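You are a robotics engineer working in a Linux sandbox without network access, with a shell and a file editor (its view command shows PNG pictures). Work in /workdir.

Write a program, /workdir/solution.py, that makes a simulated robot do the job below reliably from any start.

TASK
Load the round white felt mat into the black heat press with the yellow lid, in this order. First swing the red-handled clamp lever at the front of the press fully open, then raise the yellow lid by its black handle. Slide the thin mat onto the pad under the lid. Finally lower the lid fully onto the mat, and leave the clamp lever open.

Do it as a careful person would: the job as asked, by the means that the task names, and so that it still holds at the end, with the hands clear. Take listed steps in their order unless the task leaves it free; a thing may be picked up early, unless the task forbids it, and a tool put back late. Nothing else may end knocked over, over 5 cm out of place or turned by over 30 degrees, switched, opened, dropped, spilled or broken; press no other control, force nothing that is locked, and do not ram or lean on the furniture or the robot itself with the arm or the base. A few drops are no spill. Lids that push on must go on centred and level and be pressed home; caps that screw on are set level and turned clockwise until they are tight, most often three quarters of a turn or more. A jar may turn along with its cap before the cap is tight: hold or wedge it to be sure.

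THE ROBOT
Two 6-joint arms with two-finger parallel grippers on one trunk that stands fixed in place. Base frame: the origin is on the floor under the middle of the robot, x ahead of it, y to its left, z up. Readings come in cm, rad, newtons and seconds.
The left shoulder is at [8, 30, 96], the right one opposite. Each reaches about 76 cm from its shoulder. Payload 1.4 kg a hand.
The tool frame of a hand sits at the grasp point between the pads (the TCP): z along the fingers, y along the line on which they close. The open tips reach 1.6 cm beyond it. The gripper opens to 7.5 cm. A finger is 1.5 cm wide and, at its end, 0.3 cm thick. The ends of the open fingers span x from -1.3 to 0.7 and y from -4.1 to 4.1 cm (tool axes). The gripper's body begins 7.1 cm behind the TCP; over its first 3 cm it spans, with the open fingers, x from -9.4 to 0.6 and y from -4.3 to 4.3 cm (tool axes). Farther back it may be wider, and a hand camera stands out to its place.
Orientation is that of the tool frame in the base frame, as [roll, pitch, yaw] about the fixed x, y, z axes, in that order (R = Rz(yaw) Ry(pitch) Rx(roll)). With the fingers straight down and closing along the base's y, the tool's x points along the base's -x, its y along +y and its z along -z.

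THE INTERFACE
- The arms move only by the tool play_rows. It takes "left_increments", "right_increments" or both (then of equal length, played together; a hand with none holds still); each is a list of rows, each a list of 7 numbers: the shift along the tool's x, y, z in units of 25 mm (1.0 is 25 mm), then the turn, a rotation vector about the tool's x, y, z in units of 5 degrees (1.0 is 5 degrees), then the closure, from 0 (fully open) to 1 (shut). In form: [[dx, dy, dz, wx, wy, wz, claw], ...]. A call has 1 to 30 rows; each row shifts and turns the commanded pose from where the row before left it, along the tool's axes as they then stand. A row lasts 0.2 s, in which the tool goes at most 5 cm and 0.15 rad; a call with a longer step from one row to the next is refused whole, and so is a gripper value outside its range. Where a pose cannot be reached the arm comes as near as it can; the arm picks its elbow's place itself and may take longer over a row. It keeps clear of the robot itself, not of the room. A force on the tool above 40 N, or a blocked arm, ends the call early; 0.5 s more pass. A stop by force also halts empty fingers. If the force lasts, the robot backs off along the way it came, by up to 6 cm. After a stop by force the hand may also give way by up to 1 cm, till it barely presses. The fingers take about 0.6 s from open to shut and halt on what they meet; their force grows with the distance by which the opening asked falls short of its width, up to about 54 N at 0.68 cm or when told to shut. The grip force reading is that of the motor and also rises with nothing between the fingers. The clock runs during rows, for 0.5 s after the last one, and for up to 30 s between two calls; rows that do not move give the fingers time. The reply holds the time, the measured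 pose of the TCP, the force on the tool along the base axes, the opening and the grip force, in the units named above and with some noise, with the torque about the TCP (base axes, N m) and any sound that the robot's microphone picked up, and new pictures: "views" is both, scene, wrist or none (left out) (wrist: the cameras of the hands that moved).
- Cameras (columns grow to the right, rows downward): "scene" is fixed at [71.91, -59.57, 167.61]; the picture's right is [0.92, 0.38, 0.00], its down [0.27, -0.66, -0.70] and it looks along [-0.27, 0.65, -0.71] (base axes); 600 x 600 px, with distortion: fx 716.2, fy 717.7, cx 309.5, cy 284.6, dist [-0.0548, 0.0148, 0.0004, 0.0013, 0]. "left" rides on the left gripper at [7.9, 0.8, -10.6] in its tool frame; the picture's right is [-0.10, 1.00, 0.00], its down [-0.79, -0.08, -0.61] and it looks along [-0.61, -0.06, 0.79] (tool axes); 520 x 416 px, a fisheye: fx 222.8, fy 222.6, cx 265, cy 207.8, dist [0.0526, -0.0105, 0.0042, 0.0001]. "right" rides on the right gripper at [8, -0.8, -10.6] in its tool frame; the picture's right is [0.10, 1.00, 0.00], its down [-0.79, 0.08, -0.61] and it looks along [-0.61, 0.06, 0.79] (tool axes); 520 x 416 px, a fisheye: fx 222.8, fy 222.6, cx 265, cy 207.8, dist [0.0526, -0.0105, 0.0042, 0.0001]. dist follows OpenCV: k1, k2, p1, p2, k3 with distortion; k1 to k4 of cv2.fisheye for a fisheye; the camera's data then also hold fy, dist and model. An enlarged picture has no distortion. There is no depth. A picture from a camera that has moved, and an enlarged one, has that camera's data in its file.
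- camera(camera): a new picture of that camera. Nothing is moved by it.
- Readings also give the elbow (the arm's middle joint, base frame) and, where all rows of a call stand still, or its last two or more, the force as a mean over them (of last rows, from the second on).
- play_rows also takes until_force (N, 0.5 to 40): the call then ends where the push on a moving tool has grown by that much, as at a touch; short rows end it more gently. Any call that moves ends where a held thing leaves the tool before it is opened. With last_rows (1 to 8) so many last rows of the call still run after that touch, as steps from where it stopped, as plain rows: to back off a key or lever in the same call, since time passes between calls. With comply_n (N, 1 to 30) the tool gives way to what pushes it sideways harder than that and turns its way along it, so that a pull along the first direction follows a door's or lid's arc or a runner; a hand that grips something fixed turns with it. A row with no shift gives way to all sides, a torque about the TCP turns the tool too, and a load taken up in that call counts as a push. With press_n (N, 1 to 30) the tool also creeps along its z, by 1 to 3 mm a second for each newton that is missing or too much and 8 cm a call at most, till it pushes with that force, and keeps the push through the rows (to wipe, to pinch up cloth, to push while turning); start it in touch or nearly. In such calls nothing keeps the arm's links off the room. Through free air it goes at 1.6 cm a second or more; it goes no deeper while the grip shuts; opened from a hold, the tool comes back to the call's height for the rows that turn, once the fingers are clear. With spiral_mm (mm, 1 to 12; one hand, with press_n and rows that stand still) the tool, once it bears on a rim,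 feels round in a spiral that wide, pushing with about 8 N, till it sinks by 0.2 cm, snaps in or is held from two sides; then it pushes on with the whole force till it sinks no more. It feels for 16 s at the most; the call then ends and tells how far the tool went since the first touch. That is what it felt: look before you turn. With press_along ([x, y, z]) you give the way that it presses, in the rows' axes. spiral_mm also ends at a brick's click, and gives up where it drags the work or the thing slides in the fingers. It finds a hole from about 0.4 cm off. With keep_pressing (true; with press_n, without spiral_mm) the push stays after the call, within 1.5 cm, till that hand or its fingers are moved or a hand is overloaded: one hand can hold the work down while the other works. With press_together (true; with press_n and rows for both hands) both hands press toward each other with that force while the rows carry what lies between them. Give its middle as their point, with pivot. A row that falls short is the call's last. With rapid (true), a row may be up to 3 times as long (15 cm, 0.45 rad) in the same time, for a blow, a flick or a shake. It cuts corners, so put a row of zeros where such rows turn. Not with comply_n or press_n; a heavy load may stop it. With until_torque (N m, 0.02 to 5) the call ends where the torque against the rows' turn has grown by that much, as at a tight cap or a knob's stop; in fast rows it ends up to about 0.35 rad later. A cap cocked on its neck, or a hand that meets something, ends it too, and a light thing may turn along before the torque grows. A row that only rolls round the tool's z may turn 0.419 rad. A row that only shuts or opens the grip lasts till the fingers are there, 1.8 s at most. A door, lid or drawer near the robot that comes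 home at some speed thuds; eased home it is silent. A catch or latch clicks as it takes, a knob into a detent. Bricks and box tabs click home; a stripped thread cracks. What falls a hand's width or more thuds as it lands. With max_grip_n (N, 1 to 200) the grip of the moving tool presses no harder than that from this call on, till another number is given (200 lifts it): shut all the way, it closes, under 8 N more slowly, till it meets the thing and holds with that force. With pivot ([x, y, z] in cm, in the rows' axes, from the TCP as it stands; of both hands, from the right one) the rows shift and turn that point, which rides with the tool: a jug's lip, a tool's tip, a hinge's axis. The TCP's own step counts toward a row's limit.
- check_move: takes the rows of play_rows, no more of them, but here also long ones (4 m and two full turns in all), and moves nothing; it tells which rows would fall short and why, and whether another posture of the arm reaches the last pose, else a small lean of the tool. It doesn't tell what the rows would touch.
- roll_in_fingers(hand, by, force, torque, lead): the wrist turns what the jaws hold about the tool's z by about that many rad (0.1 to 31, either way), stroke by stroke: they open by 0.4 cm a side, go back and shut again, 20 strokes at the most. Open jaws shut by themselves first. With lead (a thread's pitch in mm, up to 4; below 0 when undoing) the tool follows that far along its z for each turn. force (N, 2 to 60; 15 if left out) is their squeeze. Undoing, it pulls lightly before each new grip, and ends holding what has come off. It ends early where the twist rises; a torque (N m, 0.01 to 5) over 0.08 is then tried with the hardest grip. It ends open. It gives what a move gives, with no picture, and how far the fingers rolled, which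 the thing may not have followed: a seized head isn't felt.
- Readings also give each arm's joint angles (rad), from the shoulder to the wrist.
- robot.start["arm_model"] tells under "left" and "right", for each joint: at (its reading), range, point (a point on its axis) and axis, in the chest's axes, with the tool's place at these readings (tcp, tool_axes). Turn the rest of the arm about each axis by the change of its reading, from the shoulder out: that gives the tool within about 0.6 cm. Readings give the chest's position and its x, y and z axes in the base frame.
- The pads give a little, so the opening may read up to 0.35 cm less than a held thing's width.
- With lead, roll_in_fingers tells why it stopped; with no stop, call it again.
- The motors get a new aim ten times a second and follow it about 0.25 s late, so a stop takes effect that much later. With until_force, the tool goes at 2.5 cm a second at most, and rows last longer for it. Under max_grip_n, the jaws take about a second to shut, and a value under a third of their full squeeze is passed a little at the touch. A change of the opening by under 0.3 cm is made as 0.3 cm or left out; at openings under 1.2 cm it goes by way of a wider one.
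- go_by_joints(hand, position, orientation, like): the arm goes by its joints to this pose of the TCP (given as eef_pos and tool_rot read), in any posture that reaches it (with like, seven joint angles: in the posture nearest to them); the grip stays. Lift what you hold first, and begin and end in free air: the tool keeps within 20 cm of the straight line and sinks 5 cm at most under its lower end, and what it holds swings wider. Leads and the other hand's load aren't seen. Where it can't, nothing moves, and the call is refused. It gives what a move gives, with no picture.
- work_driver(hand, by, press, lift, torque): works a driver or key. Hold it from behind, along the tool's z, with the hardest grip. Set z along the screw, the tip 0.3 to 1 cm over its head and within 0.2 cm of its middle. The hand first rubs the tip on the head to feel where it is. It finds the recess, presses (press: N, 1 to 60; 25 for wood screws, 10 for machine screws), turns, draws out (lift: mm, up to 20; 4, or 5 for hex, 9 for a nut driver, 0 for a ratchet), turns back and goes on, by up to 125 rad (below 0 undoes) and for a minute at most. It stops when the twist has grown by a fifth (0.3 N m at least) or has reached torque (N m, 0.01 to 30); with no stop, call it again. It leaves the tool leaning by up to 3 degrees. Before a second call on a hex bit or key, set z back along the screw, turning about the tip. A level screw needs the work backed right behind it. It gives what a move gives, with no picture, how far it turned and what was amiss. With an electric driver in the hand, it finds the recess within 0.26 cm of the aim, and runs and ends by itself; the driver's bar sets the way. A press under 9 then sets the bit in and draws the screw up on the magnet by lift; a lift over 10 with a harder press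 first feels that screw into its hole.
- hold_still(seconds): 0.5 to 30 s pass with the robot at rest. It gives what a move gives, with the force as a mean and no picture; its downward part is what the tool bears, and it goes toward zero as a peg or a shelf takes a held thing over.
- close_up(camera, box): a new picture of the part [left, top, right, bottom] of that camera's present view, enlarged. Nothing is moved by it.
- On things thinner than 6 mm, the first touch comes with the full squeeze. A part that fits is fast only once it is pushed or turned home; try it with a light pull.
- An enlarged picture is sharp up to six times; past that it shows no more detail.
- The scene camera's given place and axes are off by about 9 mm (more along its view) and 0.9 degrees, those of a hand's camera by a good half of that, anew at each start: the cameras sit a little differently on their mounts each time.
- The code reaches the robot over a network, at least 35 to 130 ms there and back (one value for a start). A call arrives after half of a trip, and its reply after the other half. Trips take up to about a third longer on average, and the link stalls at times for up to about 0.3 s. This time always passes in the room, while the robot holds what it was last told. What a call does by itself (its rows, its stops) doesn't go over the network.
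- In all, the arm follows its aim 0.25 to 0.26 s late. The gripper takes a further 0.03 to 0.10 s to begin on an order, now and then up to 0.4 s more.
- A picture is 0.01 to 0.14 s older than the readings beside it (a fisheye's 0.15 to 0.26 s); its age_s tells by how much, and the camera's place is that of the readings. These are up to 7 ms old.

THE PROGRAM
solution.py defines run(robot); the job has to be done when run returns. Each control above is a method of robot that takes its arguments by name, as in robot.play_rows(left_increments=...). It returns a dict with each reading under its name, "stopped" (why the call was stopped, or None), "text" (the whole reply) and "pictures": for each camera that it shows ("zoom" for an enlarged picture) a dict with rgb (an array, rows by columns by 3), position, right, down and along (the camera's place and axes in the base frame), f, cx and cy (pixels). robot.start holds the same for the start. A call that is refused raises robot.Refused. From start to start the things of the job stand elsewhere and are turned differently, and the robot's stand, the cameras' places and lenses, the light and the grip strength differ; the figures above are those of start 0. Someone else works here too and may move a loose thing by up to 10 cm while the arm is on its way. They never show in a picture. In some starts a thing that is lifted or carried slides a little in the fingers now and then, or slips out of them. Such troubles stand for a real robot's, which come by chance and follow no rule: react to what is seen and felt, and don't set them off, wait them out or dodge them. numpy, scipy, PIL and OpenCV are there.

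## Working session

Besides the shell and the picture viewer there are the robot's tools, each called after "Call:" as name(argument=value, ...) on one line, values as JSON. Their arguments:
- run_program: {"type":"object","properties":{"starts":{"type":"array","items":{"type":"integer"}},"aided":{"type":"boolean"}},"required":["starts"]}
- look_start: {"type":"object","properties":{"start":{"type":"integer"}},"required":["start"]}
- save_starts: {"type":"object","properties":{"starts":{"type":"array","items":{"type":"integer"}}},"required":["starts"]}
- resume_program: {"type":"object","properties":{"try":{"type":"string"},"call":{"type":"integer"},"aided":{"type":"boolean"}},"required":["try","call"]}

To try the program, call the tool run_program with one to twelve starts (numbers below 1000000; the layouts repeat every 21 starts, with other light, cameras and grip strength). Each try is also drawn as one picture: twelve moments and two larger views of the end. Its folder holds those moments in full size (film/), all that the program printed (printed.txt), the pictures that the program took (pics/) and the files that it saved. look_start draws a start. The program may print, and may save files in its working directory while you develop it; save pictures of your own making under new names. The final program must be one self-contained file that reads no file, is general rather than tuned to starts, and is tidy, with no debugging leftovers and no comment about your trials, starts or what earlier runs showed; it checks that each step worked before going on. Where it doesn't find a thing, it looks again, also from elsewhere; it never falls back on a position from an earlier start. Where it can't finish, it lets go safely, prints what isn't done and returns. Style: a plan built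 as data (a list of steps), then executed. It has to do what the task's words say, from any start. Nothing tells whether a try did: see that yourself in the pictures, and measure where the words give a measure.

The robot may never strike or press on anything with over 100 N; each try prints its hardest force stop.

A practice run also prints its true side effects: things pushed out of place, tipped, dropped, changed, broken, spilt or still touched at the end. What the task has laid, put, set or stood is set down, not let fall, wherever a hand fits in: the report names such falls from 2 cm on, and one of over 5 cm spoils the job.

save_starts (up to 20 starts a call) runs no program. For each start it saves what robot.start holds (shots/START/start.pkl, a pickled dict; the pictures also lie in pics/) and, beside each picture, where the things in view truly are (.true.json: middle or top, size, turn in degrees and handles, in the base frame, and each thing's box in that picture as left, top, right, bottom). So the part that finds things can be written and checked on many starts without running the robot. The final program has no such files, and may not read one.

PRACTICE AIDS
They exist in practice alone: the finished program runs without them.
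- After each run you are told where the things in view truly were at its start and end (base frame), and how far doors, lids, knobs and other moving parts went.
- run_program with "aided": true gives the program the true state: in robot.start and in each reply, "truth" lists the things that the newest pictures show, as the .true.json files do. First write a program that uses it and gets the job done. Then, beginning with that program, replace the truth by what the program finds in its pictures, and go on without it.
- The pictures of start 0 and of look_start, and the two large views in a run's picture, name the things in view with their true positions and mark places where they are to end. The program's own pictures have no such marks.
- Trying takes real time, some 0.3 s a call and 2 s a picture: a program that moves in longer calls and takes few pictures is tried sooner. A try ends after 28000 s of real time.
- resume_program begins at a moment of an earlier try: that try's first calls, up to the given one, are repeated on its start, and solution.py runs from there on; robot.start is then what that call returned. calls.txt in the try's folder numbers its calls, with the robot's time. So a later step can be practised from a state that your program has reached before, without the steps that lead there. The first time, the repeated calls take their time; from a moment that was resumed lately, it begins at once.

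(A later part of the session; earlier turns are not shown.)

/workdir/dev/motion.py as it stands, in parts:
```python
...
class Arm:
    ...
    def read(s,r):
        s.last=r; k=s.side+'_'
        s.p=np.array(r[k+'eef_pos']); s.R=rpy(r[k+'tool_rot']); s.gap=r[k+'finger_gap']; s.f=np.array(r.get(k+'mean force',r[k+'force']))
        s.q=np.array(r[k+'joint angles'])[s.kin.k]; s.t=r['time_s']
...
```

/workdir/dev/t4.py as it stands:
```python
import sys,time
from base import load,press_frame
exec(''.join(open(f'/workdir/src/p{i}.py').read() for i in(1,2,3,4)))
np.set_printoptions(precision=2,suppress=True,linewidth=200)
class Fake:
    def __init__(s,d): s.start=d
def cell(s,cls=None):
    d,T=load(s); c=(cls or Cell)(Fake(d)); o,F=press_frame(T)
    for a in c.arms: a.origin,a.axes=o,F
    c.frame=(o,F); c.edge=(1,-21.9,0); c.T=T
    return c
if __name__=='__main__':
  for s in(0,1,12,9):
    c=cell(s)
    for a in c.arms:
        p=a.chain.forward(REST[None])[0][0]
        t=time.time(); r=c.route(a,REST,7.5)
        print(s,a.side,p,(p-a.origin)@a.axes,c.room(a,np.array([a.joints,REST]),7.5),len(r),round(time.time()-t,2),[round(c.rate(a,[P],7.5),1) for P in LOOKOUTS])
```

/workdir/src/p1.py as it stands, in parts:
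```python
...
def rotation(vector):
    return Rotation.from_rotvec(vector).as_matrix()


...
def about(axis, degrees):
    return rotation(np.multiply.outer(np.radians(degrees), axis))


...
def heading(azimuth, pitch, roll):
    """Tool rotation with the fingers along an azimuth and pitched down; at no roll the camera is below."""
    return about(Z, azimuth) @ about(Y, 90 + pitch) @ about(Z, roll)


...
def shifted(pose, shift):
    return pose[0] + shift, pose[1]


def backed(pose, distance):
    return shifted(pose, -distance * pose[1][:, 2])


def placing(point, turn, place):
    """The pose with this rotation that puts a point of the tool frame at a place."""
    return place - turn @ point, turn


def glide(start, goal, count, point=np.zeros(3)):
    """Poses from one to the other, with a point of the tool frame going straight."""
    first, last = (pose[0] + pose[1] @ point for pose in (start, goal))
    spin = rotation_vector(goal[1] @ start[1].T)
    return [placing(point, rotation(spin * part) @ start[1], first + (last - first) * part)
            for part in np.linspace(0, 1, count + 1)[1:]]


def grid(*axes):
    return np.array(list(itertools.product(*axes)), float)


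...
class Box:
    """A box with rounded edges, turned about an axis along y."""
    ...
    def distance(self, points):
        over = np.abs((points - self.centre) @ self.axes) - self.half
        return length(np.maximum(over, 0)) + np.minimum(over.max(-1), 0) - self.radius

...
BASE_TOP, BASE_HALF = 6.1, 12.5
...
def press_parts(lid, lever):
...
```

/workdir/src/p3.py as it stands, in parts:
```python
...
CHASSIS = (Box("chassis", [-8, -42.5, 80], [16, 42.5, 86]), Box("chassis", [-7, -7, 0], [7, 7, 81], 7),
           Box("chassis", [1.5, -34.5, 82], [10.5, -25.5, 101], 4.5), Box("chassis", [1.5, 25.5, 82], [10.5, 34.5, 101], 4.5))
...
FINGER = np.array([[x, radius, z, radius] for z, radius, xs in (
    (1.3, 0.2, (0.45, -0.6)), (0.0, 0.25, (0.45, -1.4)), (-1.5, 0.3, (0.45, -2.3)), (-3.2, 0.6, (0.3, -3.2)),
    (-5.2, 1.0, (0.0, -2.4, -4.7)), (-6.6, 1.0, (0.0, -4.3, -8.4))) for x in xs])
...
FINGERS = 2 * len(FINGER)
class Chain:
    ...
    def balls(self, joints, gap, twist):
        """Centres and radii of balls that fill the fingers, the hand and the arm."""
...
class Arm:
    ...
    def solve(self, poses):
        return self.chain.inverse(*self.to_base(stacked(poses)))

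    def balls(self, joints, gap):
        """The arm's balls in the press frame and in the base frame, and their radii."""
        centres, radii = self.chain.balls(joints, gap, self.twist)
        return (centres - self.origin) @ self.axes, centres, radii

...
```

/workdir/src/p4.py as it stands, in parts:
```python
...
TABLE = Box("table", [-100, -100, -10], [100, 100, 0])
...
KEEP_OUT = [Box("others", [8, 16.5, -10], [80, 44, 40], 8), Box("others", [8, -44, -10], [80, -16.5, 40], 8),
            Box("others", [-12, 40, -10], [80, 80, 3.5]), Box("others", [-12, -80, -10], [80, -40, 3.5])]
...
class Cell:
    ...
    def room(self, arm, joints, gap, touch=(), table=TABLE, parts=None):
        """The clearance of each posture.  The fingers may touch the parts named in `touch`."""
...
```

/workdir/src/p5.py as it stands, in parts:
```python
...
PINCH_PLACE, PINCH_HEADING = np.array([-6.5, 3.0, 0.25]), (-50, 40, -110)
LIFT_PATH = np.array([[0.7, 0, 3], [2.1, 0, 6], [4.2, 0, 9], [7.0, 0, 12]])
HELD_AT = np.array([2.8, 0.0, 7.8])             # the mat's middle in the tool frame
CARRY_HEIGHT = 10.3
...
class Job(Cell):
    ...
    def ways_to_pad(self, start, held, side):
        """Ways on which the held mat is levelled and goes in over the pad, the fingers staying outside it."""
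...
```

View /workdir/runs/024_start9/film.png

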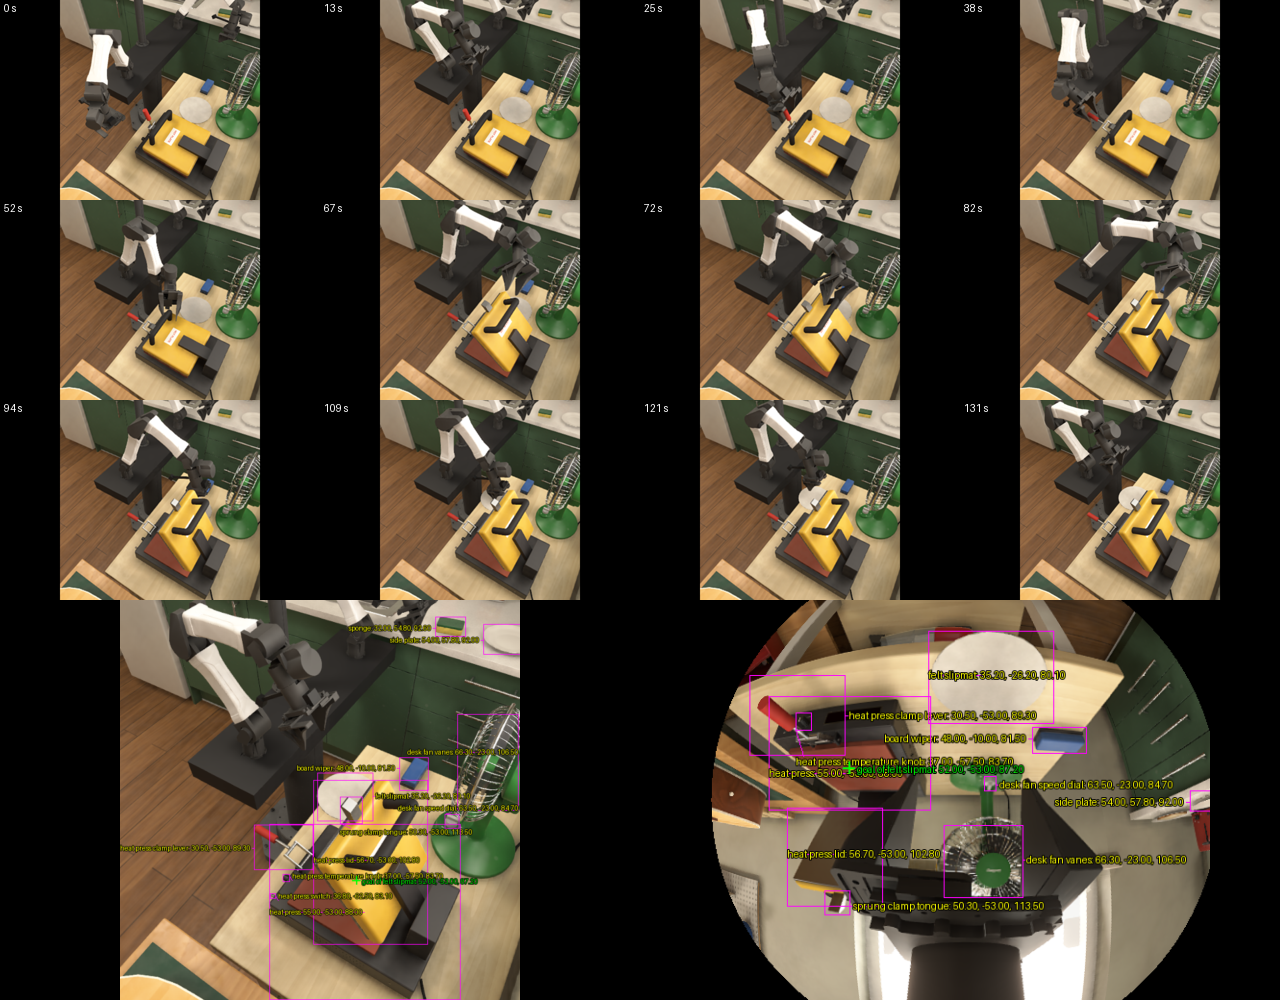

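```bash
cd /workdir/dev; cat > t8.py <<'E'
from t4 import *
exec(open('/workdir/src/p5.py').read())
def why(c,arm,poses,gap,**k):
    q,sl=arm.solve(poses); i=sl.argmin(); r=c.room(arm,q,gap,**k)
    return 'slack %.2f at %d q=%s room %.1f at %d'%(sl[i],i,q[i],r.min(),r.argmin())
if __name__=='__main__':
  for s in (9,0,1,12):
    c=cell(s,Job); c.lever=65; c.lid=57; a=c.arms[0]; c.mat=np.array([-17.5,26.4,.3])
    for tw in ([0,0,0],[-2.5,-1.5,4.6]):
        a.twist=rotation(np.radians(tw)); print('start',s,tw)
        table=Box("table",[-21.8,-100,-3],[100,100,0])
        for turn in(0,12,-12):
            spin=about(Z,turn); pinch=(c.mat-.15*Z+spin@PINCH_PLACE,spin@heading(*PINCH_HEADING)); before=shifted(backed(pinch,3),2*Z)
            poses=[shifted(before,6*Z),before,pinch]+[shifted(pinch,x) for x in LIFT_PATH]
            print('  pinch',turn,why(c,a,poses,5.1,touch=['table'],table=table))
        for w in c.ways_to_pad(poses[-1],HELD_AT,1): print('   way',why(c,a,w,2.2,touch=['base','pad']))
E
python3 t8.py
```

```text
start 9 [0, 0, 0]
  pinch 0 slack 0.46 at 6 q=[ 0.7   0.25  2.07  0.82  2.44 -0.35] room 2.1 at 2
  pinch 12 slack 0.44 at 2 q=[ 0.9   0.37  2.62  0.14  2.44 -0.36] room 1.8 at 1
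  pinch -12 slack 0.34 at 0 q=[0.9  0.4  1.98 1.2  2.35 0.24] room 0.3 at 2
   way slack -0.07 at 4 q=[ 0.77  0.53  2.02  0.48  2.97 -0.12] room 4.5 at 10
   way slack -0.01 at 4 q=[ 0.76  0.49  2.01  0.52  2.91 -0.12] room 4.4 at 10
   way slack -0.07 at 4 q=[ 0.77  0.53  2.02  0.48  2.97 -0.12] room 3.5 at 10
   way slack -0.01 at 4 q=[ 0.76  0.49  2.01  0.52  2.91 -0.12] room 3.8 at 10
   way slack 0.06 at 4 q=[ 0.8   0.32  2.57 -0.7   2.84 -0.97] room 3.5 at 10
   way slack 0.10 at 4 q=[ 0.79  0.25  2.53 -0.48  2.8  -0.87] room 3.8 at 10
   way slack -0.12 at 4 q=[0.7  0.96 1.32 1.65 2.89 0.81] room -0.2 at 10
   way slack -0.01 at 7 q=[ 0.34  0.76  1.55  0.72  2.91 -0.11] room -0.6 at 10
start 9 [-2.5, -1.5, 4.6]
  pinch 0 slack 0.41 at 6 q=[ 0.72  0.28  2.08  0.82  2.49 -0.39] room 2.1 at 2
  pinch 12 slack 0.41 at 3 q=[ 0.9   0.28  2.58  0.28  2.49 -0.43] room 1.8 at 1
  pinch -12 slack 0.30 at 0 q=[0.92 0.45 1.97 1.23 2.38 0.23] room 0.3 at 2
   way slack -0.11 at 4 q=[ 0.77  0.6   1.95  0.64  3.01 -0.04] room 4.5 at 10
   way slack -0.06 at 4 q=[ 0.76  0.56  1.96  0.63  2.96 -0.08] room 4.4 at 10
   way slack -0.11 at 4 q=[ 0.77  0.6   1.95  0.64  3.01 -0.04] room 3.5 at 10
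   way slack -0.06 at 4 q=[ 0.76  0.56  1.96  0.63  2.96 -0.08] room 3.8 at 10
   way slack 0.01 at 4 q=[ 0.8   0.4   2.57 -0.86  2.89 -1.13] room 3.5 at 10
   way slack 0.05 at 4 q=[ 0.8   0.31  2.53 -0.59  2.85 -0.99] room 3.8 at 10
   way slack -0.32 at 4 q=[0.7  1.06 1.22 1.86 2.9  0.93] room -0.5 at 10
   way slack -0.17 at 4 q=[0.7  0.98 1.28 1.7  2.87 0.75] room -0.9 at 10
start 0 [0, 0, 0]
  pinch 0 slack 0.47 at 0 q=[ 1.33  0.31  2.09  0.56  2.43 -0.59] room 0.0 at 2
  pinch 12 slack 0.55 at 0 q=[ 1.29  0.11  2.37  0.22  2.35 -0.93] room -0.5 at 1
  pinch -12 slack 0.46 at 2 q=[ 1.27  0.73  1.89  0.51  2.44 -0.36] room 0.3 at 2
   way slack 0.11 at 4 q=[ 1.26  0.69  1.92 -0.52  2.79 -1.08] room 4.4 at 10
   way slack 0.15 at 4 q=[ 1.25  0.65  1.89 -0.33  2.75 -0.97] room 4.4 at 10
   way slack 0.11 at 4 q=[ 1.26  0.69  1.92 -0.52  2.79 -1.08] room 3.5 at 10
   way slack 0.15 at 4 q=[ 1.25  0.65  1.89 -0.33  2.75 -0.97] room 3.8 at 10
   way slack 0.32 at 2 q=[ 1.24  0.47  2.01 -0.09  2.58 -0.92] room 3.5 at 10
   way slack 0.35 at 2 q=[ 1.24  0.46  1.99 -0.01  2.55 -0.9 ] room 3.8 at 10
   way slack -0.20 at 9 q=[ 0.82  1.51  0.24  0.47  2.85 -0.94] room 0.6 at 10
   way slack -1.00 at 9 q=[ 0.81  1.48  0.24  0.64  2.82 -0.82] room 1.1 at 10
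start 0 [-2.5, -1.5, 4.6]
  pinch 0 slack 0.42 at 0 q=[ 1.35  0.33  2.1   0.54  2.48 -0.64] room 0.0 at 2
  pinch 12 slack 0.49 at 0 q=[ 1.31  0.13  2.4   0.16  2.41 -1.01] room -0.5 at 1
  pinch -12 slack 0.41 at 4 q=[ 1.26  0.66  1.76  0.71  2.49 -0.45] room -0.3 at 2
   way slack 0.07 at 4 q=[ 1.26  0.74  1.92 -0.65  2.83 -1.24] room 4.4 at 10
   way slack 0.10 at 4 q=[ 1.26  0.69  1.89 -0.43  2.8  -1.11] room 4.4 at 10
   way slack 0.07 at 4 q=[ 1.26  0.74  1.92 -0.65  2.83 -1.24] room 3.5 at 10
   way slack 0.10 at 4 q=[ 1.26  0.69  1.89 -0.43  2.8  -1.11] room 3.8 at 10
   way slack 0.27 at 2 q=[ 1.25  0.5   2.03 -0.16  2.63 -1.02] room 3.5 at 10
   way slack 0.29 at 2 q=[ 1.25  0.49  2.   -0.08  2.61 -0.99] room 3.8 at 10
   way slack -1.00 at 11 q=[ 0.9   1.57  0.24  0.57  2.96 -0.85] room 0.6 at 9
   way slack -1.00 at 9 q=[ 0.82  1.5   0.24  0.56  2.87 -0.94] room 1.0 at 10
start 1 [0, 0, 0]
  pinch 0 slack 0.49 at 0 q=[ 1.26  0.44  1.9   0.54  2.41 -0.69] room 2.3 at 2
  pinch 12 slack 0.58 at 0 q=[ 1.22  0.26  2.2   0.19  2.32 -1.02] room 2.2 at 2
  pinch -12 slack 0.46 at 0 q=[ 1.27  0.66  1.54  0.93  2.44 -0.36] room 0.3 at 2
   way slack 0.16 at 4 q=[ 1.21  0.82  1.68 -0.47  2.75 -1.14] room 4.4 at 9
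   way slack 0.18 at 4 q=[ 1.21  0.79  1.65 -0.29  2.72 -1.04] room 4.4 at 9
   way slack 0.16 at 4 q=[ 1.21  0.82  1.68 -0.47  2.75 -1.14] room 3.5 at 10
   way slack 0.18 at 4 q=[ 1.21  0.79  1.65 -0.29  2.72 -1.04] room 3.8 at 10
   way slack 0.36 at 2 q=[ 1.19  0.61  1.8  -0.06  2.54 -0.99] room 3.5 at 10
   way slack 0.38 at 2 q=[ 1.19  0.6   1.76  0.01  2.52 -0.96] room 3.8 at 10
   way slack -1.00 at 8 q=[ 0.88  1.51  0.24  0.51  2.86 -0.9 ] room 5.0 at 10
   way slack -1.00 at 7 q=[ 0.95  1.47  0.24  0.73  2.84 -0.73] room 5.3 at 10
start 1 [-2.5, -1.5, 4.6]
  pinch 0 slack 0.43 at 0 q=[ 1.28  0.46  1.92  0.5   2.47 -0.76] room 2.3 at 2
  pinch 12 slack 0.53 at 0 q=[ 1.24  0.27  2.23  0.12  2.37 -1.11] room 2.2 at 2
  pinch -12 slack 0.41 at 0 q=[ 1.28  0.68  1.54  0.94  2.49 -0.41] room 0.3 at 2
   way slack 0.11 at 4 q=[ 1.22  0.86  1.68 -0.59  2.79 -1.29] room 4.4 at 9
   way slack 0.14 at 4 q=[ 1.21  0.83  1.65 -0.39  2.76 -1.17] room 4.4 at 9
   way slack 0.11 at 4 q=[ 1.22  0.86  1.68 -0.59  2.79 -1.29] room 3.5 at 10
   way slack 0.14 at 4 q=[ 1.21  0.83  1.65 -0.39  2.76 -1.17] room 3.8 at 10
   way slack 0.31 at 2 q=[ 1.2   0.63  1.81 -0.14  2.59 -1.09] room 3.5 at 10
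   way slack 0.33 at 2 q=[ 1.2   0.63  1.78 -0.06  2.57 -1.06] room 3.8 at 10
   way slack -1.00 at 8 q=[ 0.89  1.54  0.24  0.4   2.91 -1.06] room 5.0 at 8
   way slack -1.00 at 7 q=[ 0.96  1.49  0.24  0.66  2.89 -0.85] room 5.5 at 10
start 12 [0, 0, 0]
  pinch 0 slack 0.46 at 0 q=[ 1.37  0.55  1.72  0.73  2.44 -0.52] room 0.0 at 2
  pinch 12 slack 0.52 at 0 q=[ 1.35  0.35  2.05  0.36  2.38 -0.86] room -0.5 at 1
  pinch -12 slack 0.25 at 6 q=[ 1.24  1.03  0.79  1.28  2.44 -0.4 ] room 0.3 at 2
   way slack 0.08 at 4 q=[ 1.3   0.89  1.51 -0.24  2.82 -1.01] room 3.7 at 0
   way slack 0.11 at 4 q=[ 1.3   0.87  1.46 -0.05  2.79 -0.89] room 3.5 at 0
   way slack 0.08 at 4 q=[ 1.3   0.89  1.51 -0.24  2.82 -1.01] room 3.5 at 10
   way slack 0.11 at 4 q=[ 1.3   0.87  1.46 -0.05  2.79 -0.89] room 3.5 at 0
   way slack 0.29 at 3 q=[ 1.3   0.67  1.82 -0.32  2.61 -1.07] room 3.5 at 10
   way slack 0.32 at 2 q=[ 1.29  0.69  1.6   0.21  2.59 -0.82] room 3.8 at 10
   way slack -1.00 at 3 q=[ 1.29  1.43  0.24  1.36  2.86 -0.18] room 2.5 at 2
   way slack -1.00 at 3 q=[ 1.28  1.41  0.24  1.38  2.82 -0.18] room 2.2 at 2
start 12 [-2.5, -1.5, 4.6]
  pinch 0 slack 0.41 at 0 q=[ 1.39  0.57  1.73  0.72  2.49 -0.58] room 0.0 at 2
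  pinch 12 slack 0.47 at 0 q=[ 1.37  0.36  2.08  0.3   2.43 -0.93] room -0.5 at 1
  pinch -12 slack 0.25 at 6 q=[ 1.26  1.04  0.8   1.28  2.49 -0.45] room -0.7 at 2
   way slack 0.03 at 4 q=[ 1.31  0.92  1.52 -0.37  2.87 -1.17] room 4.2 at 0
   way slack 0.06 at 4 q=[ 1.3   0.9   1.47 -0.14  2.84 -1.02] room 4.1 at 0
   way slack 0.03 at 4 q=[ 1.31  0.92  1.52 -0.37  2.87 -1.17] room 3.5 at 10
   way slack 0.06 at 4 q=[ 1.3   0.9   1.47 -0.14  2.84 -1.02] room 3.8 at 10
   way slack 0.24 at 2 q=[ 1.3   0.71  1.64  0.08  2.66 -0.95] room 3.5 at 10
   way slack 0.26 at 2 q=[ 1.3   0.71  1.61  0.16  2.64 -0.92] room 3.8 at 10
   way slack -1.00 at 3 q=[ 1.29  1.45  0.24  1.42  2.91 -0.18] room 2.7 at 2
   way slack -1.00 at 3 q=[ 1.28  1.43  0.24  1.44  2.87 -0.19] room 2.4 at 2
```

```bash
cd /workdir/dev; cat > t9.py <<'E'
from t8 import *
def culprit(c,arm,poses,gap,touch,table):
    q,sl=arm.solve(poses); centres,inb,rad=arm.balls(q,gap); out=[]
    for b in CHASSIS: d=b.distance(inb)-rad; out.append((d.min(),b.name,np.unravel_index(d.argmin(),d.shape)))
    for b in press_parts(c.lid,c.lever)+KEEP_OUT+[table]:
        d=b.distance(centres)-rad
        if b.name in touch: d[:,:FINGERS]=99
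        out.append((d.min(),b.name,np.unravel_index(d.argmin(),d.shape)))
    out.sort(key=lambda o:o[0]); return 'slack %.2f '%sl.min()+' '.join('%s %.1f p%d b%d;'%(n,d,i[0],i[1]-FINGERS) for d,n,i in out[:2])
if __name__=='__main__':
  table=Box("table",[-21.8,-100,-3],[100,100,0])
  for s in (9,0,1,12):
    c=cell(s,Job); c.lever=65; c.lid=57; a=c.arms[0]; print('start',s)
    for y in(23.5,26.5):
        c.mat=np.array([-17.7,y,.3])
        for turn in(-12,-6,0,12,24,36):
            spin=about(Z,turn); pinch=(c.mat-.15*Z+spin@PINCH_PLACE,spin@heading(*PINCH_HEADING)); before=shifted(backed(pinch,3),2*Z)
            poses=[shifted(before,6*Z),before,pinch]+[shifted(pinch,x) for x in LIFT_PATH]
            fl=(table.distance(a.balls(a.solve([pinch])[0],5.1)[0][0,:FINGERS])-np.tile(FINGER[:,3],2)).reshape(2,-1).min(1)
            print('  pinch',y,turn,culprit(c,a,poses,5.1,['table'],table),'fingers',fl)
    spin=about(Z,0); c.mat=np.array([-17.7,23.5,.3]); start=(c.mat-.15*Z+PINCH_PLACE+LIFT_PATH[-1],heading(*PINCH_HEADING))
    for entry,az,pitch in itertools.product((10,20,30),(35,45,55),(8,12)):
        outer,inner=(heading(-x,pitch,-90) for x in(entry,az)); held=HELD_AT
        outside=placing(held,outer,np.array([-9,23,CARRY_HEIGHT])); tip=(inner@(1.6*Z-held))[1]-.8*abs(inner[1,0])
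        inside=placing(held,inner,np.array([0,10.7-tip,CARRY_HEIGHT])); down=shifted(inside,(BASE_TOP+1.7-inside[0][2])*Z)
        w=glide(start,outside,5,held)+glide(outside,inside,5,held)+[down,backed(down,5)]
        sl=[]
        for tw in grid([-3,3],[-3,3],[-5,5]):
            a.twist=rotation(np.radians(tw)); sl.append(a.solve(w)[1].min())
        a.twist=np.eye(3)
        print('   way',entry,az,pitch,'tip %.1f'%tip,'worst %.2f'%min(sl),culprit(c,a,w,2.2,['base','pad'],TABLE))
E
python3 t9.py
```

```text
start 9
  pinch 23.5 -12 slack 0.42 table 0.4 p2 b2; chassis 2.5 p2 b15; fingers [-1.02  1.19]
  pinch 23.5 -6 slack 0.46 table 1.3 p2 b2; chassis 2.2 p2 b15; fingers [0.57 1.19]
  pinch 23.5 0 slack 0.46 chassis 2.0 p2 b15; table 2.7 p2 b2; fingers [2.1  1.19]
  pinch 23.5 12 slack 0.31 chassis 1.6 p1 b8; chassis 3.1 p1 b15; fingers [3.54 1.19]
  pinch 23.5 24 slack 0.06 chassis 0.2 p2 b10; chassis 3.5 p1 b15; fingers [3.74 1.2 ]
  pinch 23.5 36 slack -0.16 chassis -1.7 p2 b18; chassis -0.7 p1 b2; fingers [3.59 1.2 ]
  pinch 26.5 -12 slack 0.33 table 0.4 p2 b2; chassis 2.4 p2 b15; fingers [-1.02  1.19]
  pinch 26.5 -6 slack 0.43 table 1.3 p2 b2; chassis 2.2 p2 b15; fingers [0.57 1.19]
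  pinch 26.5 0 slack 0.46 chassis 2.0 p2 b15; table 2.7 p2 b2; fingers [2.1  1.19]
  pinch 26.5 12 slack 0.44 chassis 1.6 p1 b8; chassis 3.9 p1 b15; fingers [3.54 1.19]
  pinch 26.5 24 slack 0.19 chassis 0.2 p2 b10; chassis 3.2 p1 b15; fingers [3.74 1.2 ]
  pinch 26.5 36 slack -0.05 chassis -0.7 p1 b2; chassis 1.1 p2 b18; fingers [3.59 1.2 ]
   way 10 35 8 tip 5.2 worst -0.43 slack -0.10 chassis 2.9 p4 b18; base 3.8 p10 b15;
   way 10 35 12 tip 5.1 worst -0.06 slack 0.04 chassis 3.3 p4 b18; base 4.1 p10 b15;
   way 10 45 8 tip 5.8 worst -0.43 slack -0.10 chassis 2.9 p4 b18; base 3.3 p10 b15;
   way 10 45 12 tip 5.7 worst -0.06 slack 0.04 chassis 3.3 p4 b18; base 3.7 p10 b15;
   way 10 55 8 tip 6.2 worst -0.43 slack -0.10 chassis 2.9 p4 b18; base 3.8 p10 b15;
   way 10 55 12 tip 6.1 worst -0.06 slack 0.04 chassis 3.3 p4 b18; base 4.2 p10 b15;
   way 20 35 8 tip 5.2 worst -0.20 slack 0.01 base 3.8 p10 b15; table 4.6 p10 b8;
   way 20 35 12 tip 5.1 worst 0.02 slack 0.22 base 4.1 p10 b15; table 5.3 p10 b8;
   way 20 45 8 tip 5.8 worst -0.14 slack 0.17 base 3.3 p10 b15; table 4.6 p10 b8;
   way 20 45 12 tip 5.7 worst 0.16 slack 0.22 base 3.7 p10 b15; table 5.3 p10 b8;
   way 20 55 8 tip 6.2 worst -0.14 slack 0.13 base 3.8 p10 b15; table 4.6 p10 b8;
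   way 20 55 12 tip 6.1 worst 0.09 slack 0.17 base 4.2 p10 b15; table 5.3 p10 b8;
   way 30 35 8 tip 5.2 worst -0.20 slack 0.01 base 3.8 p10 b15; table 4.6 p10 b8;
   way 30 35 12 tip 5.1 worst 0.02 slack 0.13 base 4.1 p10 b15; table 5.3 p10 b8;
   way 30 45 8 tip 5.8 worst 0.01 slack 0.09 base 3.3 p10 b15; table 4.6 p10 b8;
   way 30 45 12 tip 5.7 worst 0.05 slack 0.13 base 3.7 p10 b15; table 5.3 p10 b8;
   way 30 55 8 tip 6.2 worst 0.01 slack 0.09 base 3.8 p10 b15; table 4.6 p10 b8;
   way 30 55 12 tip 6.1 worst 0.05 slack 0.13 base 4.2 p10 b15; table 5.3 p10 b8;
start 0
  pinch 23.5 -12 slack 0.46 table 0.3 p2 b2; chassis 1.9 p2 b11; fingers [-1.02  1.19]
  pinch 23.5 -6 slack 0.47 table 1.3 p2 b2; chassis 1.6 p2 b11; fingers [0.57 1.19]
  pinch 23.5 0 slack 0.49 chassis 1.4 p2 b10; table 2.7 p2 b2; fingers [2.1  1.19]
  pinch 23.5 12 slack 0.52 chassis 1.3 p2 b10; table 4.6 p2 b1; fingers [3.54 1.19]
  pinch 23.5 24 slack 0.30 chassis 1.6 p1 b2; table 6.3 p2 b0; fingers [3.74 1.2 ]
  pinch 23.5 36 slack 0.16 chassis 2.6 p1 b2; chassis 6.1 p1 b19; fingers [3.59 1.2 ]
  pinch 26.5 -12 slack 0.46 table 0.3 p2 b2; chassis 0.5 p2 b10; fingers [-1.02  1.19]
  pinch 26.5 -6 slack 0.46 chassis 0.1 p2 b10; table 1.3 p2 b2; fingers [0.57 1.19]
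  pinch 26.5 0 slack 0.47 chassis -0.1 p1 b2; table 2.7 p2 b2; fingers [2.1  1.19]
  pinch 26.5 12 slack 0.54 chassis -0.7 p1 b2; table 4.6 p2 b1; fingers [3.54 1.19]
  pinch 26.5 24 slack 0.36 chassis -0.6 p1 b2; table 6.3 p2 b0; fingers [3.74 1.2 ]
  pinch 26.5 36 slack 0.20 chassis 0.5 p1 b2; chassis 6.7 p1 b19; fingers [3.59 1.2 ]
   way 10 35 8 tip 5.2 worst -0.03 slack 0.13 base 3.8 p10 b15; table 4.6 p10 b2;
   way 10 35 12 tip 5.1 worst 0.17 slack 0.33 base 4.1 p10 b15; table 5.3 p10 b2;
   way 10 45 8 tip 5.8 worst -0.03 slack 0.13 base 3.3 p10 b15; table 4.6 p10 b2;
   way 10 45 12 tip 5.7 worst 0.17 slack 0.33 base 3.7 p10 b15; table 5.3 p10 b2;
   way 10 55 8 tip 6.2 worst -0.03 slack 0.13 base 3.8 p10 b15; table 4.6 p10 b2;
   way 10 55 12 tip 6.1 worst 0.17 slack 0.31 base 4.1 p10 b15; table 5.3 p10 b2;
   way 20 35 8 tip 5.2 worst 0.09 slack 0.26 base 3.8 p10 b15; table 4.6 p10 b2;
   way 20 35 12 tip 5.1 worst 0.28 slack 0.46 base 4.1 p10 b15; table 5.3 p10 b2;
   way 20 45 8 tip 5.8 worst 0.09 slack 0.26 base 3.3 p10 b15; table 4.6 p10 b2;
   way 20 45 12 tip 5.7 worst 0.28 slack 0.46 base 3.7 p10 b15; table 5.3 p10 b2;
   way 20 55 8 tip 6.2 worst 0.09 slack 0.26 base 3.8 p10 b15; table 4.6 p10 b2;
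   way 20 55 12 tip 6.1 worst 0.24 slack 0.31 base 4.1 p10 b15; table 5.3 p10 b2;
   way 30 35 8 tip 5.2 worst 0.22 slack 0.36 base 3.8 p10 b15; table 4.6 p10 b2;
   way 30 35 12 tip 5.1 worst 0.36 slack 0.44 base 4.1 p10 b15; table 5.3 p10 b2;
   way 30 45 8 tip 5.8 worst 0.23 slack 0.41 base 3.3 p10 b15; table 4.6 p10 b2;
   way 30 45 12 tip 5.7 worst 0.36 slack 0.44 base 3.7 p10 b15; table 5.3 p10 b2;
   way 30 55 8 tip 6.2 worst 0.22 slack 0.28 base 3.8 p10 b15; table 4.6 p10 b2;
   way 30 55 12 tip 6.1 worst 0.24 slack 0.31 base 4.1 p10 b15; table 5.3 p10 b2;
start 1
  pinch 23.5 -12 slack 0.46 table 0.3 p2 b2; chassis 4.5 p2 b11; fingers [-1.02  1.18]
  pinch 23.5 -6 slack 0.48 table 1.3 p2 b2; chassis 3.9 p2 b11; fingers [0.57 1.18]
  pinch 23.5 0 slack 0.51 table 2.7 p2 b2; chassis 3.6 p2 b11; fingers [2.1  1.18]
  pinch 23.5 12 slack 0.62 chassis 3.5 p2 b11; table 4.6 p2 b1; fingers [3.54 1.18]
  pinch 23.5 24 slack 0.50 chassis 4.1 p2 b11; table 6.3 p2 b0; fingers [3.74 1.19]
  pinch 23.5 36 slack 0.34 chassis 5.5 p2 b11; table 7.8 p2 b0; fingers [3.58 1.19]
  pinch 26.5 -12 slack 0.46 table 0.3 p2 b2; chassis 2.8 p2 b11; fingers [-1.02  1.18]
  pinch 26.5 -6 slack 0.46 table 1.3 p2 b2; chassis 2.4 p2 b11; fingers [0.57 1.18]
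  pinch 26.5 0 slack 0.49 chassis 2.1 p2 b11; table 2.7 p2 b2; fingers [2.1  1.18]
  pinch 26.5 12 slack 0.58 chassis 2.0 p2 b11; table 4.6 p2 b1; fingers [3.54 1.18]
  pinch 26.5 24 slack 0.55 chassis 2.5 p2 b11; table 6.3 p2 b0; fingers [3.74 1.19]
  pinch 26.5 36 slack 0.39 chassis 3.7 p2 b11; table 7.8 p2 b0; fingers [3.58 1.19]
   way 10 35 8 tip 5.2 worst 0.12 slack 0.26 base 3.8 p10 b15; table 4.6 p10 b2;
   way 10 35 12 tip 5.1 worst 0.29 slack 0.44 base 4.1 p10 b15; table 5.2 p10 b2;
   way 10 45 8 tip 5.8 worst 0.12 slack 0.26 base 3.3 p10 b15; table 4.6 p10 b2;
   way 10 45 12 tip 5.7 worst 0.29 slack 0.44 base 3.7 p10 b15; table 5.2 p10 b2;
   way 10 55 8 tip 6.2 worst 0.12 slack 0.26 base 3.8 p10 b15; table 4.6 p10 b2;
   way 10 55 12 tip 6.1 worst 0.24 slack 0.32 base 4.1 p10 b15; table 5.2 p10 b2;
   way 20 35 8 tip 5.2 worst 0.22 slack 0.37 base 3.8 p10 b15; table 4.6 p10 b2;
   way 20 35 12 tip 5.1 worst 0.40 slack 0.55 base 4.1 p10 b15; table 5.2 p10 b2;
   way 20 45 8 tip 5.8 worst 0.22 slack 0.37 base 3.3 p10 b15; table 4.6 p10 b2;
   way 20 45 12 tip 5.7 worst 0.40 slack 0.51 base 3.7 p10 b15; table 5.2 p10 b2;
   way 20 55 8 tip 6.2 worst 0.22 slack 0.29 base 3.8 p10 b15; table 4.6 p10 b2;
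   way 20 55 12 tip 6.1 worst 0.24 slack 0.32 base 4.1 p10 b15; table 5.2 p10 b2;
   way 30 35 8 tip 5.2 worst 0.36 slack 0.45 base 3.8 p10 b15; table 4.6 p10 b2;
   way 30 35 12 tip 5.1 worst 0.40 slack 0.48 base 4.1 p10 b15; table 5.2 p10 b2;
   way 30 45 8 tip 5.8 worst 0.36 slack 0.45 base 3.3 p10 b15; table 4.6 p10 b2;
   way 30 45 12 tip 5.7 worst 0.40 slack 0.48 base 3.7 p10 b15; table 5.2 p10 b2;
   way 30 55 8 tip 6.2 worst 0.22 slack 0.29 base 3.8 p10 b15; table 4.6 p10 b2;
   way 30 55 12 tip 6.1 worst 0.24 slack 0.32 base 4.1 p10 b15; table 5.2 p10 b2;
start 12
  pinch 23.5 -12 slack 0.41 table 0.4 p2 b2; chassis 1.9 p2 b11; fingers [-1.02  1.19]
  pinch 23.5 -6 slack 0.46 table 1.3 p2 b2; chassis 1.6 p2 b11; fingers [0.57 1.19]
  pinch 23.5 0 slack 0.48 chassis 1.4 p2 b10; table 2.7 p2 b2; fingers [2.1  1.19]
  pinch 23.5 12 slack 0.55 chassis 1.3 p2 b10; table 4.6 p2 b1; fingers [3.54 1.19]
  pinch 23.5 24 slack 0.59 chassis 1.6 p1 b2; table 6.3 p2 b0; fingers [3.74 1.2 ]
  pinch 23.5 36 slack 0.42 chassis 2.6 p1 b2; table 7.8 p2 b0; fingers [3.59 1.2 ]
  pinch 26.5 -12 slack 0.25 table 0.4 p2 b2; chassis 0.5 p2 b10; fingers [-1.02  1.19]
  pinch 26.5 -6 slack 0.46 chassis 0.1 p2 b10; table 1.3 p2 b2; fingers [0.57 1.19]
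  pinch 26.5 0 slack 0.46 chassis -0.1 p1 b2; table 2.7 p2 b2; fingers [2.1  1.19]
  pinch 26.5 12 slack 0.52 chassis -0.7 p1 b2; table 4.6 p2 b1; fingers [3.54 1.19]
  pinch 26.5 24 slack 0.65 chassis -0.6 p1 b2; table 6.3 p2 b0; fingers [3.74 1.2 ]
  pinch 26.5 36 slack 0.47 chassis 0.5 p1 b2; table 7.8 p2 b0; fingers [3.59 1.2 ]
   way 10 35 8 tip 5.2 worst 0.16 slack 0.31 base 3.8 p10 b15; table 4.6 p10 b8;
   way 10 35 12 tip 5.1 worst 0.34 slack 0.49 base 4.1 p10 b15; table 5.3 p10 b8;
   way 10 45 8 tip 5.8 worst 0.16 slack 0.31 base 3.3 p10 b15; table 4.6 p10 b8;
   way 10 45 12 tip 5.7 worst 0.34 slack 0.41 base 3.7 p10 b15; table 5.3 p10 b8;
   way 10 55 8 tip 6.2 worst 0.14 slack 0.21 base 3.8 p10 b15; table 4.6 p10 b8;
   way 10 55 12 tip 6.1 worst 0.16 slack 0.23 base 4.2 p10 b15; table 5.3 p10 b8;
   way 20 35 8 tip 5.2 worst 0.28 slack 0.44 base 3.8 p10 b15; table 4.6 p10 b8;
   way 20 35 12 tip 5.1 worst 0.40 slack 0.48 base 4.1 p10 b15; table 5.3 p10 b8;
   way 20 45 8 tip 5.8 worst 0.28 slack 0.39 base 3.3 p10 b15; table 4.6 p10 b8;
   way 20 45 12 tip 5.7 worst 0.34 slack 0.41 base 3.7 p10 b15; table 5.3 p10 b8;
   way 20 55 8 tip 6.2 worst 0.14 slack 0.21 base 3.8 p10 b15; table 4.6 p10 b8;
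   way 20 55 12 tip 6.1 worst 0.16 slack 0.23 base 4.2 p10 b15; table 5.3 p10 b8;
   way 30 35 8 tip 5.2 worst 0.28 slack 0.35 base 3.8 p10 b15; table 4.6 p10 b8;
   way 30 35 12 tip 5.1 worst 0.30 slack 0.38 base 4.1 p10 b15; table 5.3 p10 b8;
   way 30 45 8 tip 5.8 worst 0.28 slack 0.35 base 3.3 p10 b15; table 4.6 p10 b8;
   way 30 45 12 tip 5.7 worst 0.30 slack 0.38 base 3.7 p10 b15; table 5.3 p10 b8;
   way 30 55 8 tip 6.2 worst 0.14 slack 0.21 base 3.8 p10 b15; table 4.6 p10 b8;
   way 30 55 12 tip 6.1 worst 0.16 slack 0.23 base 4.2 p10 b15; table 5.3 p10 b8;
```

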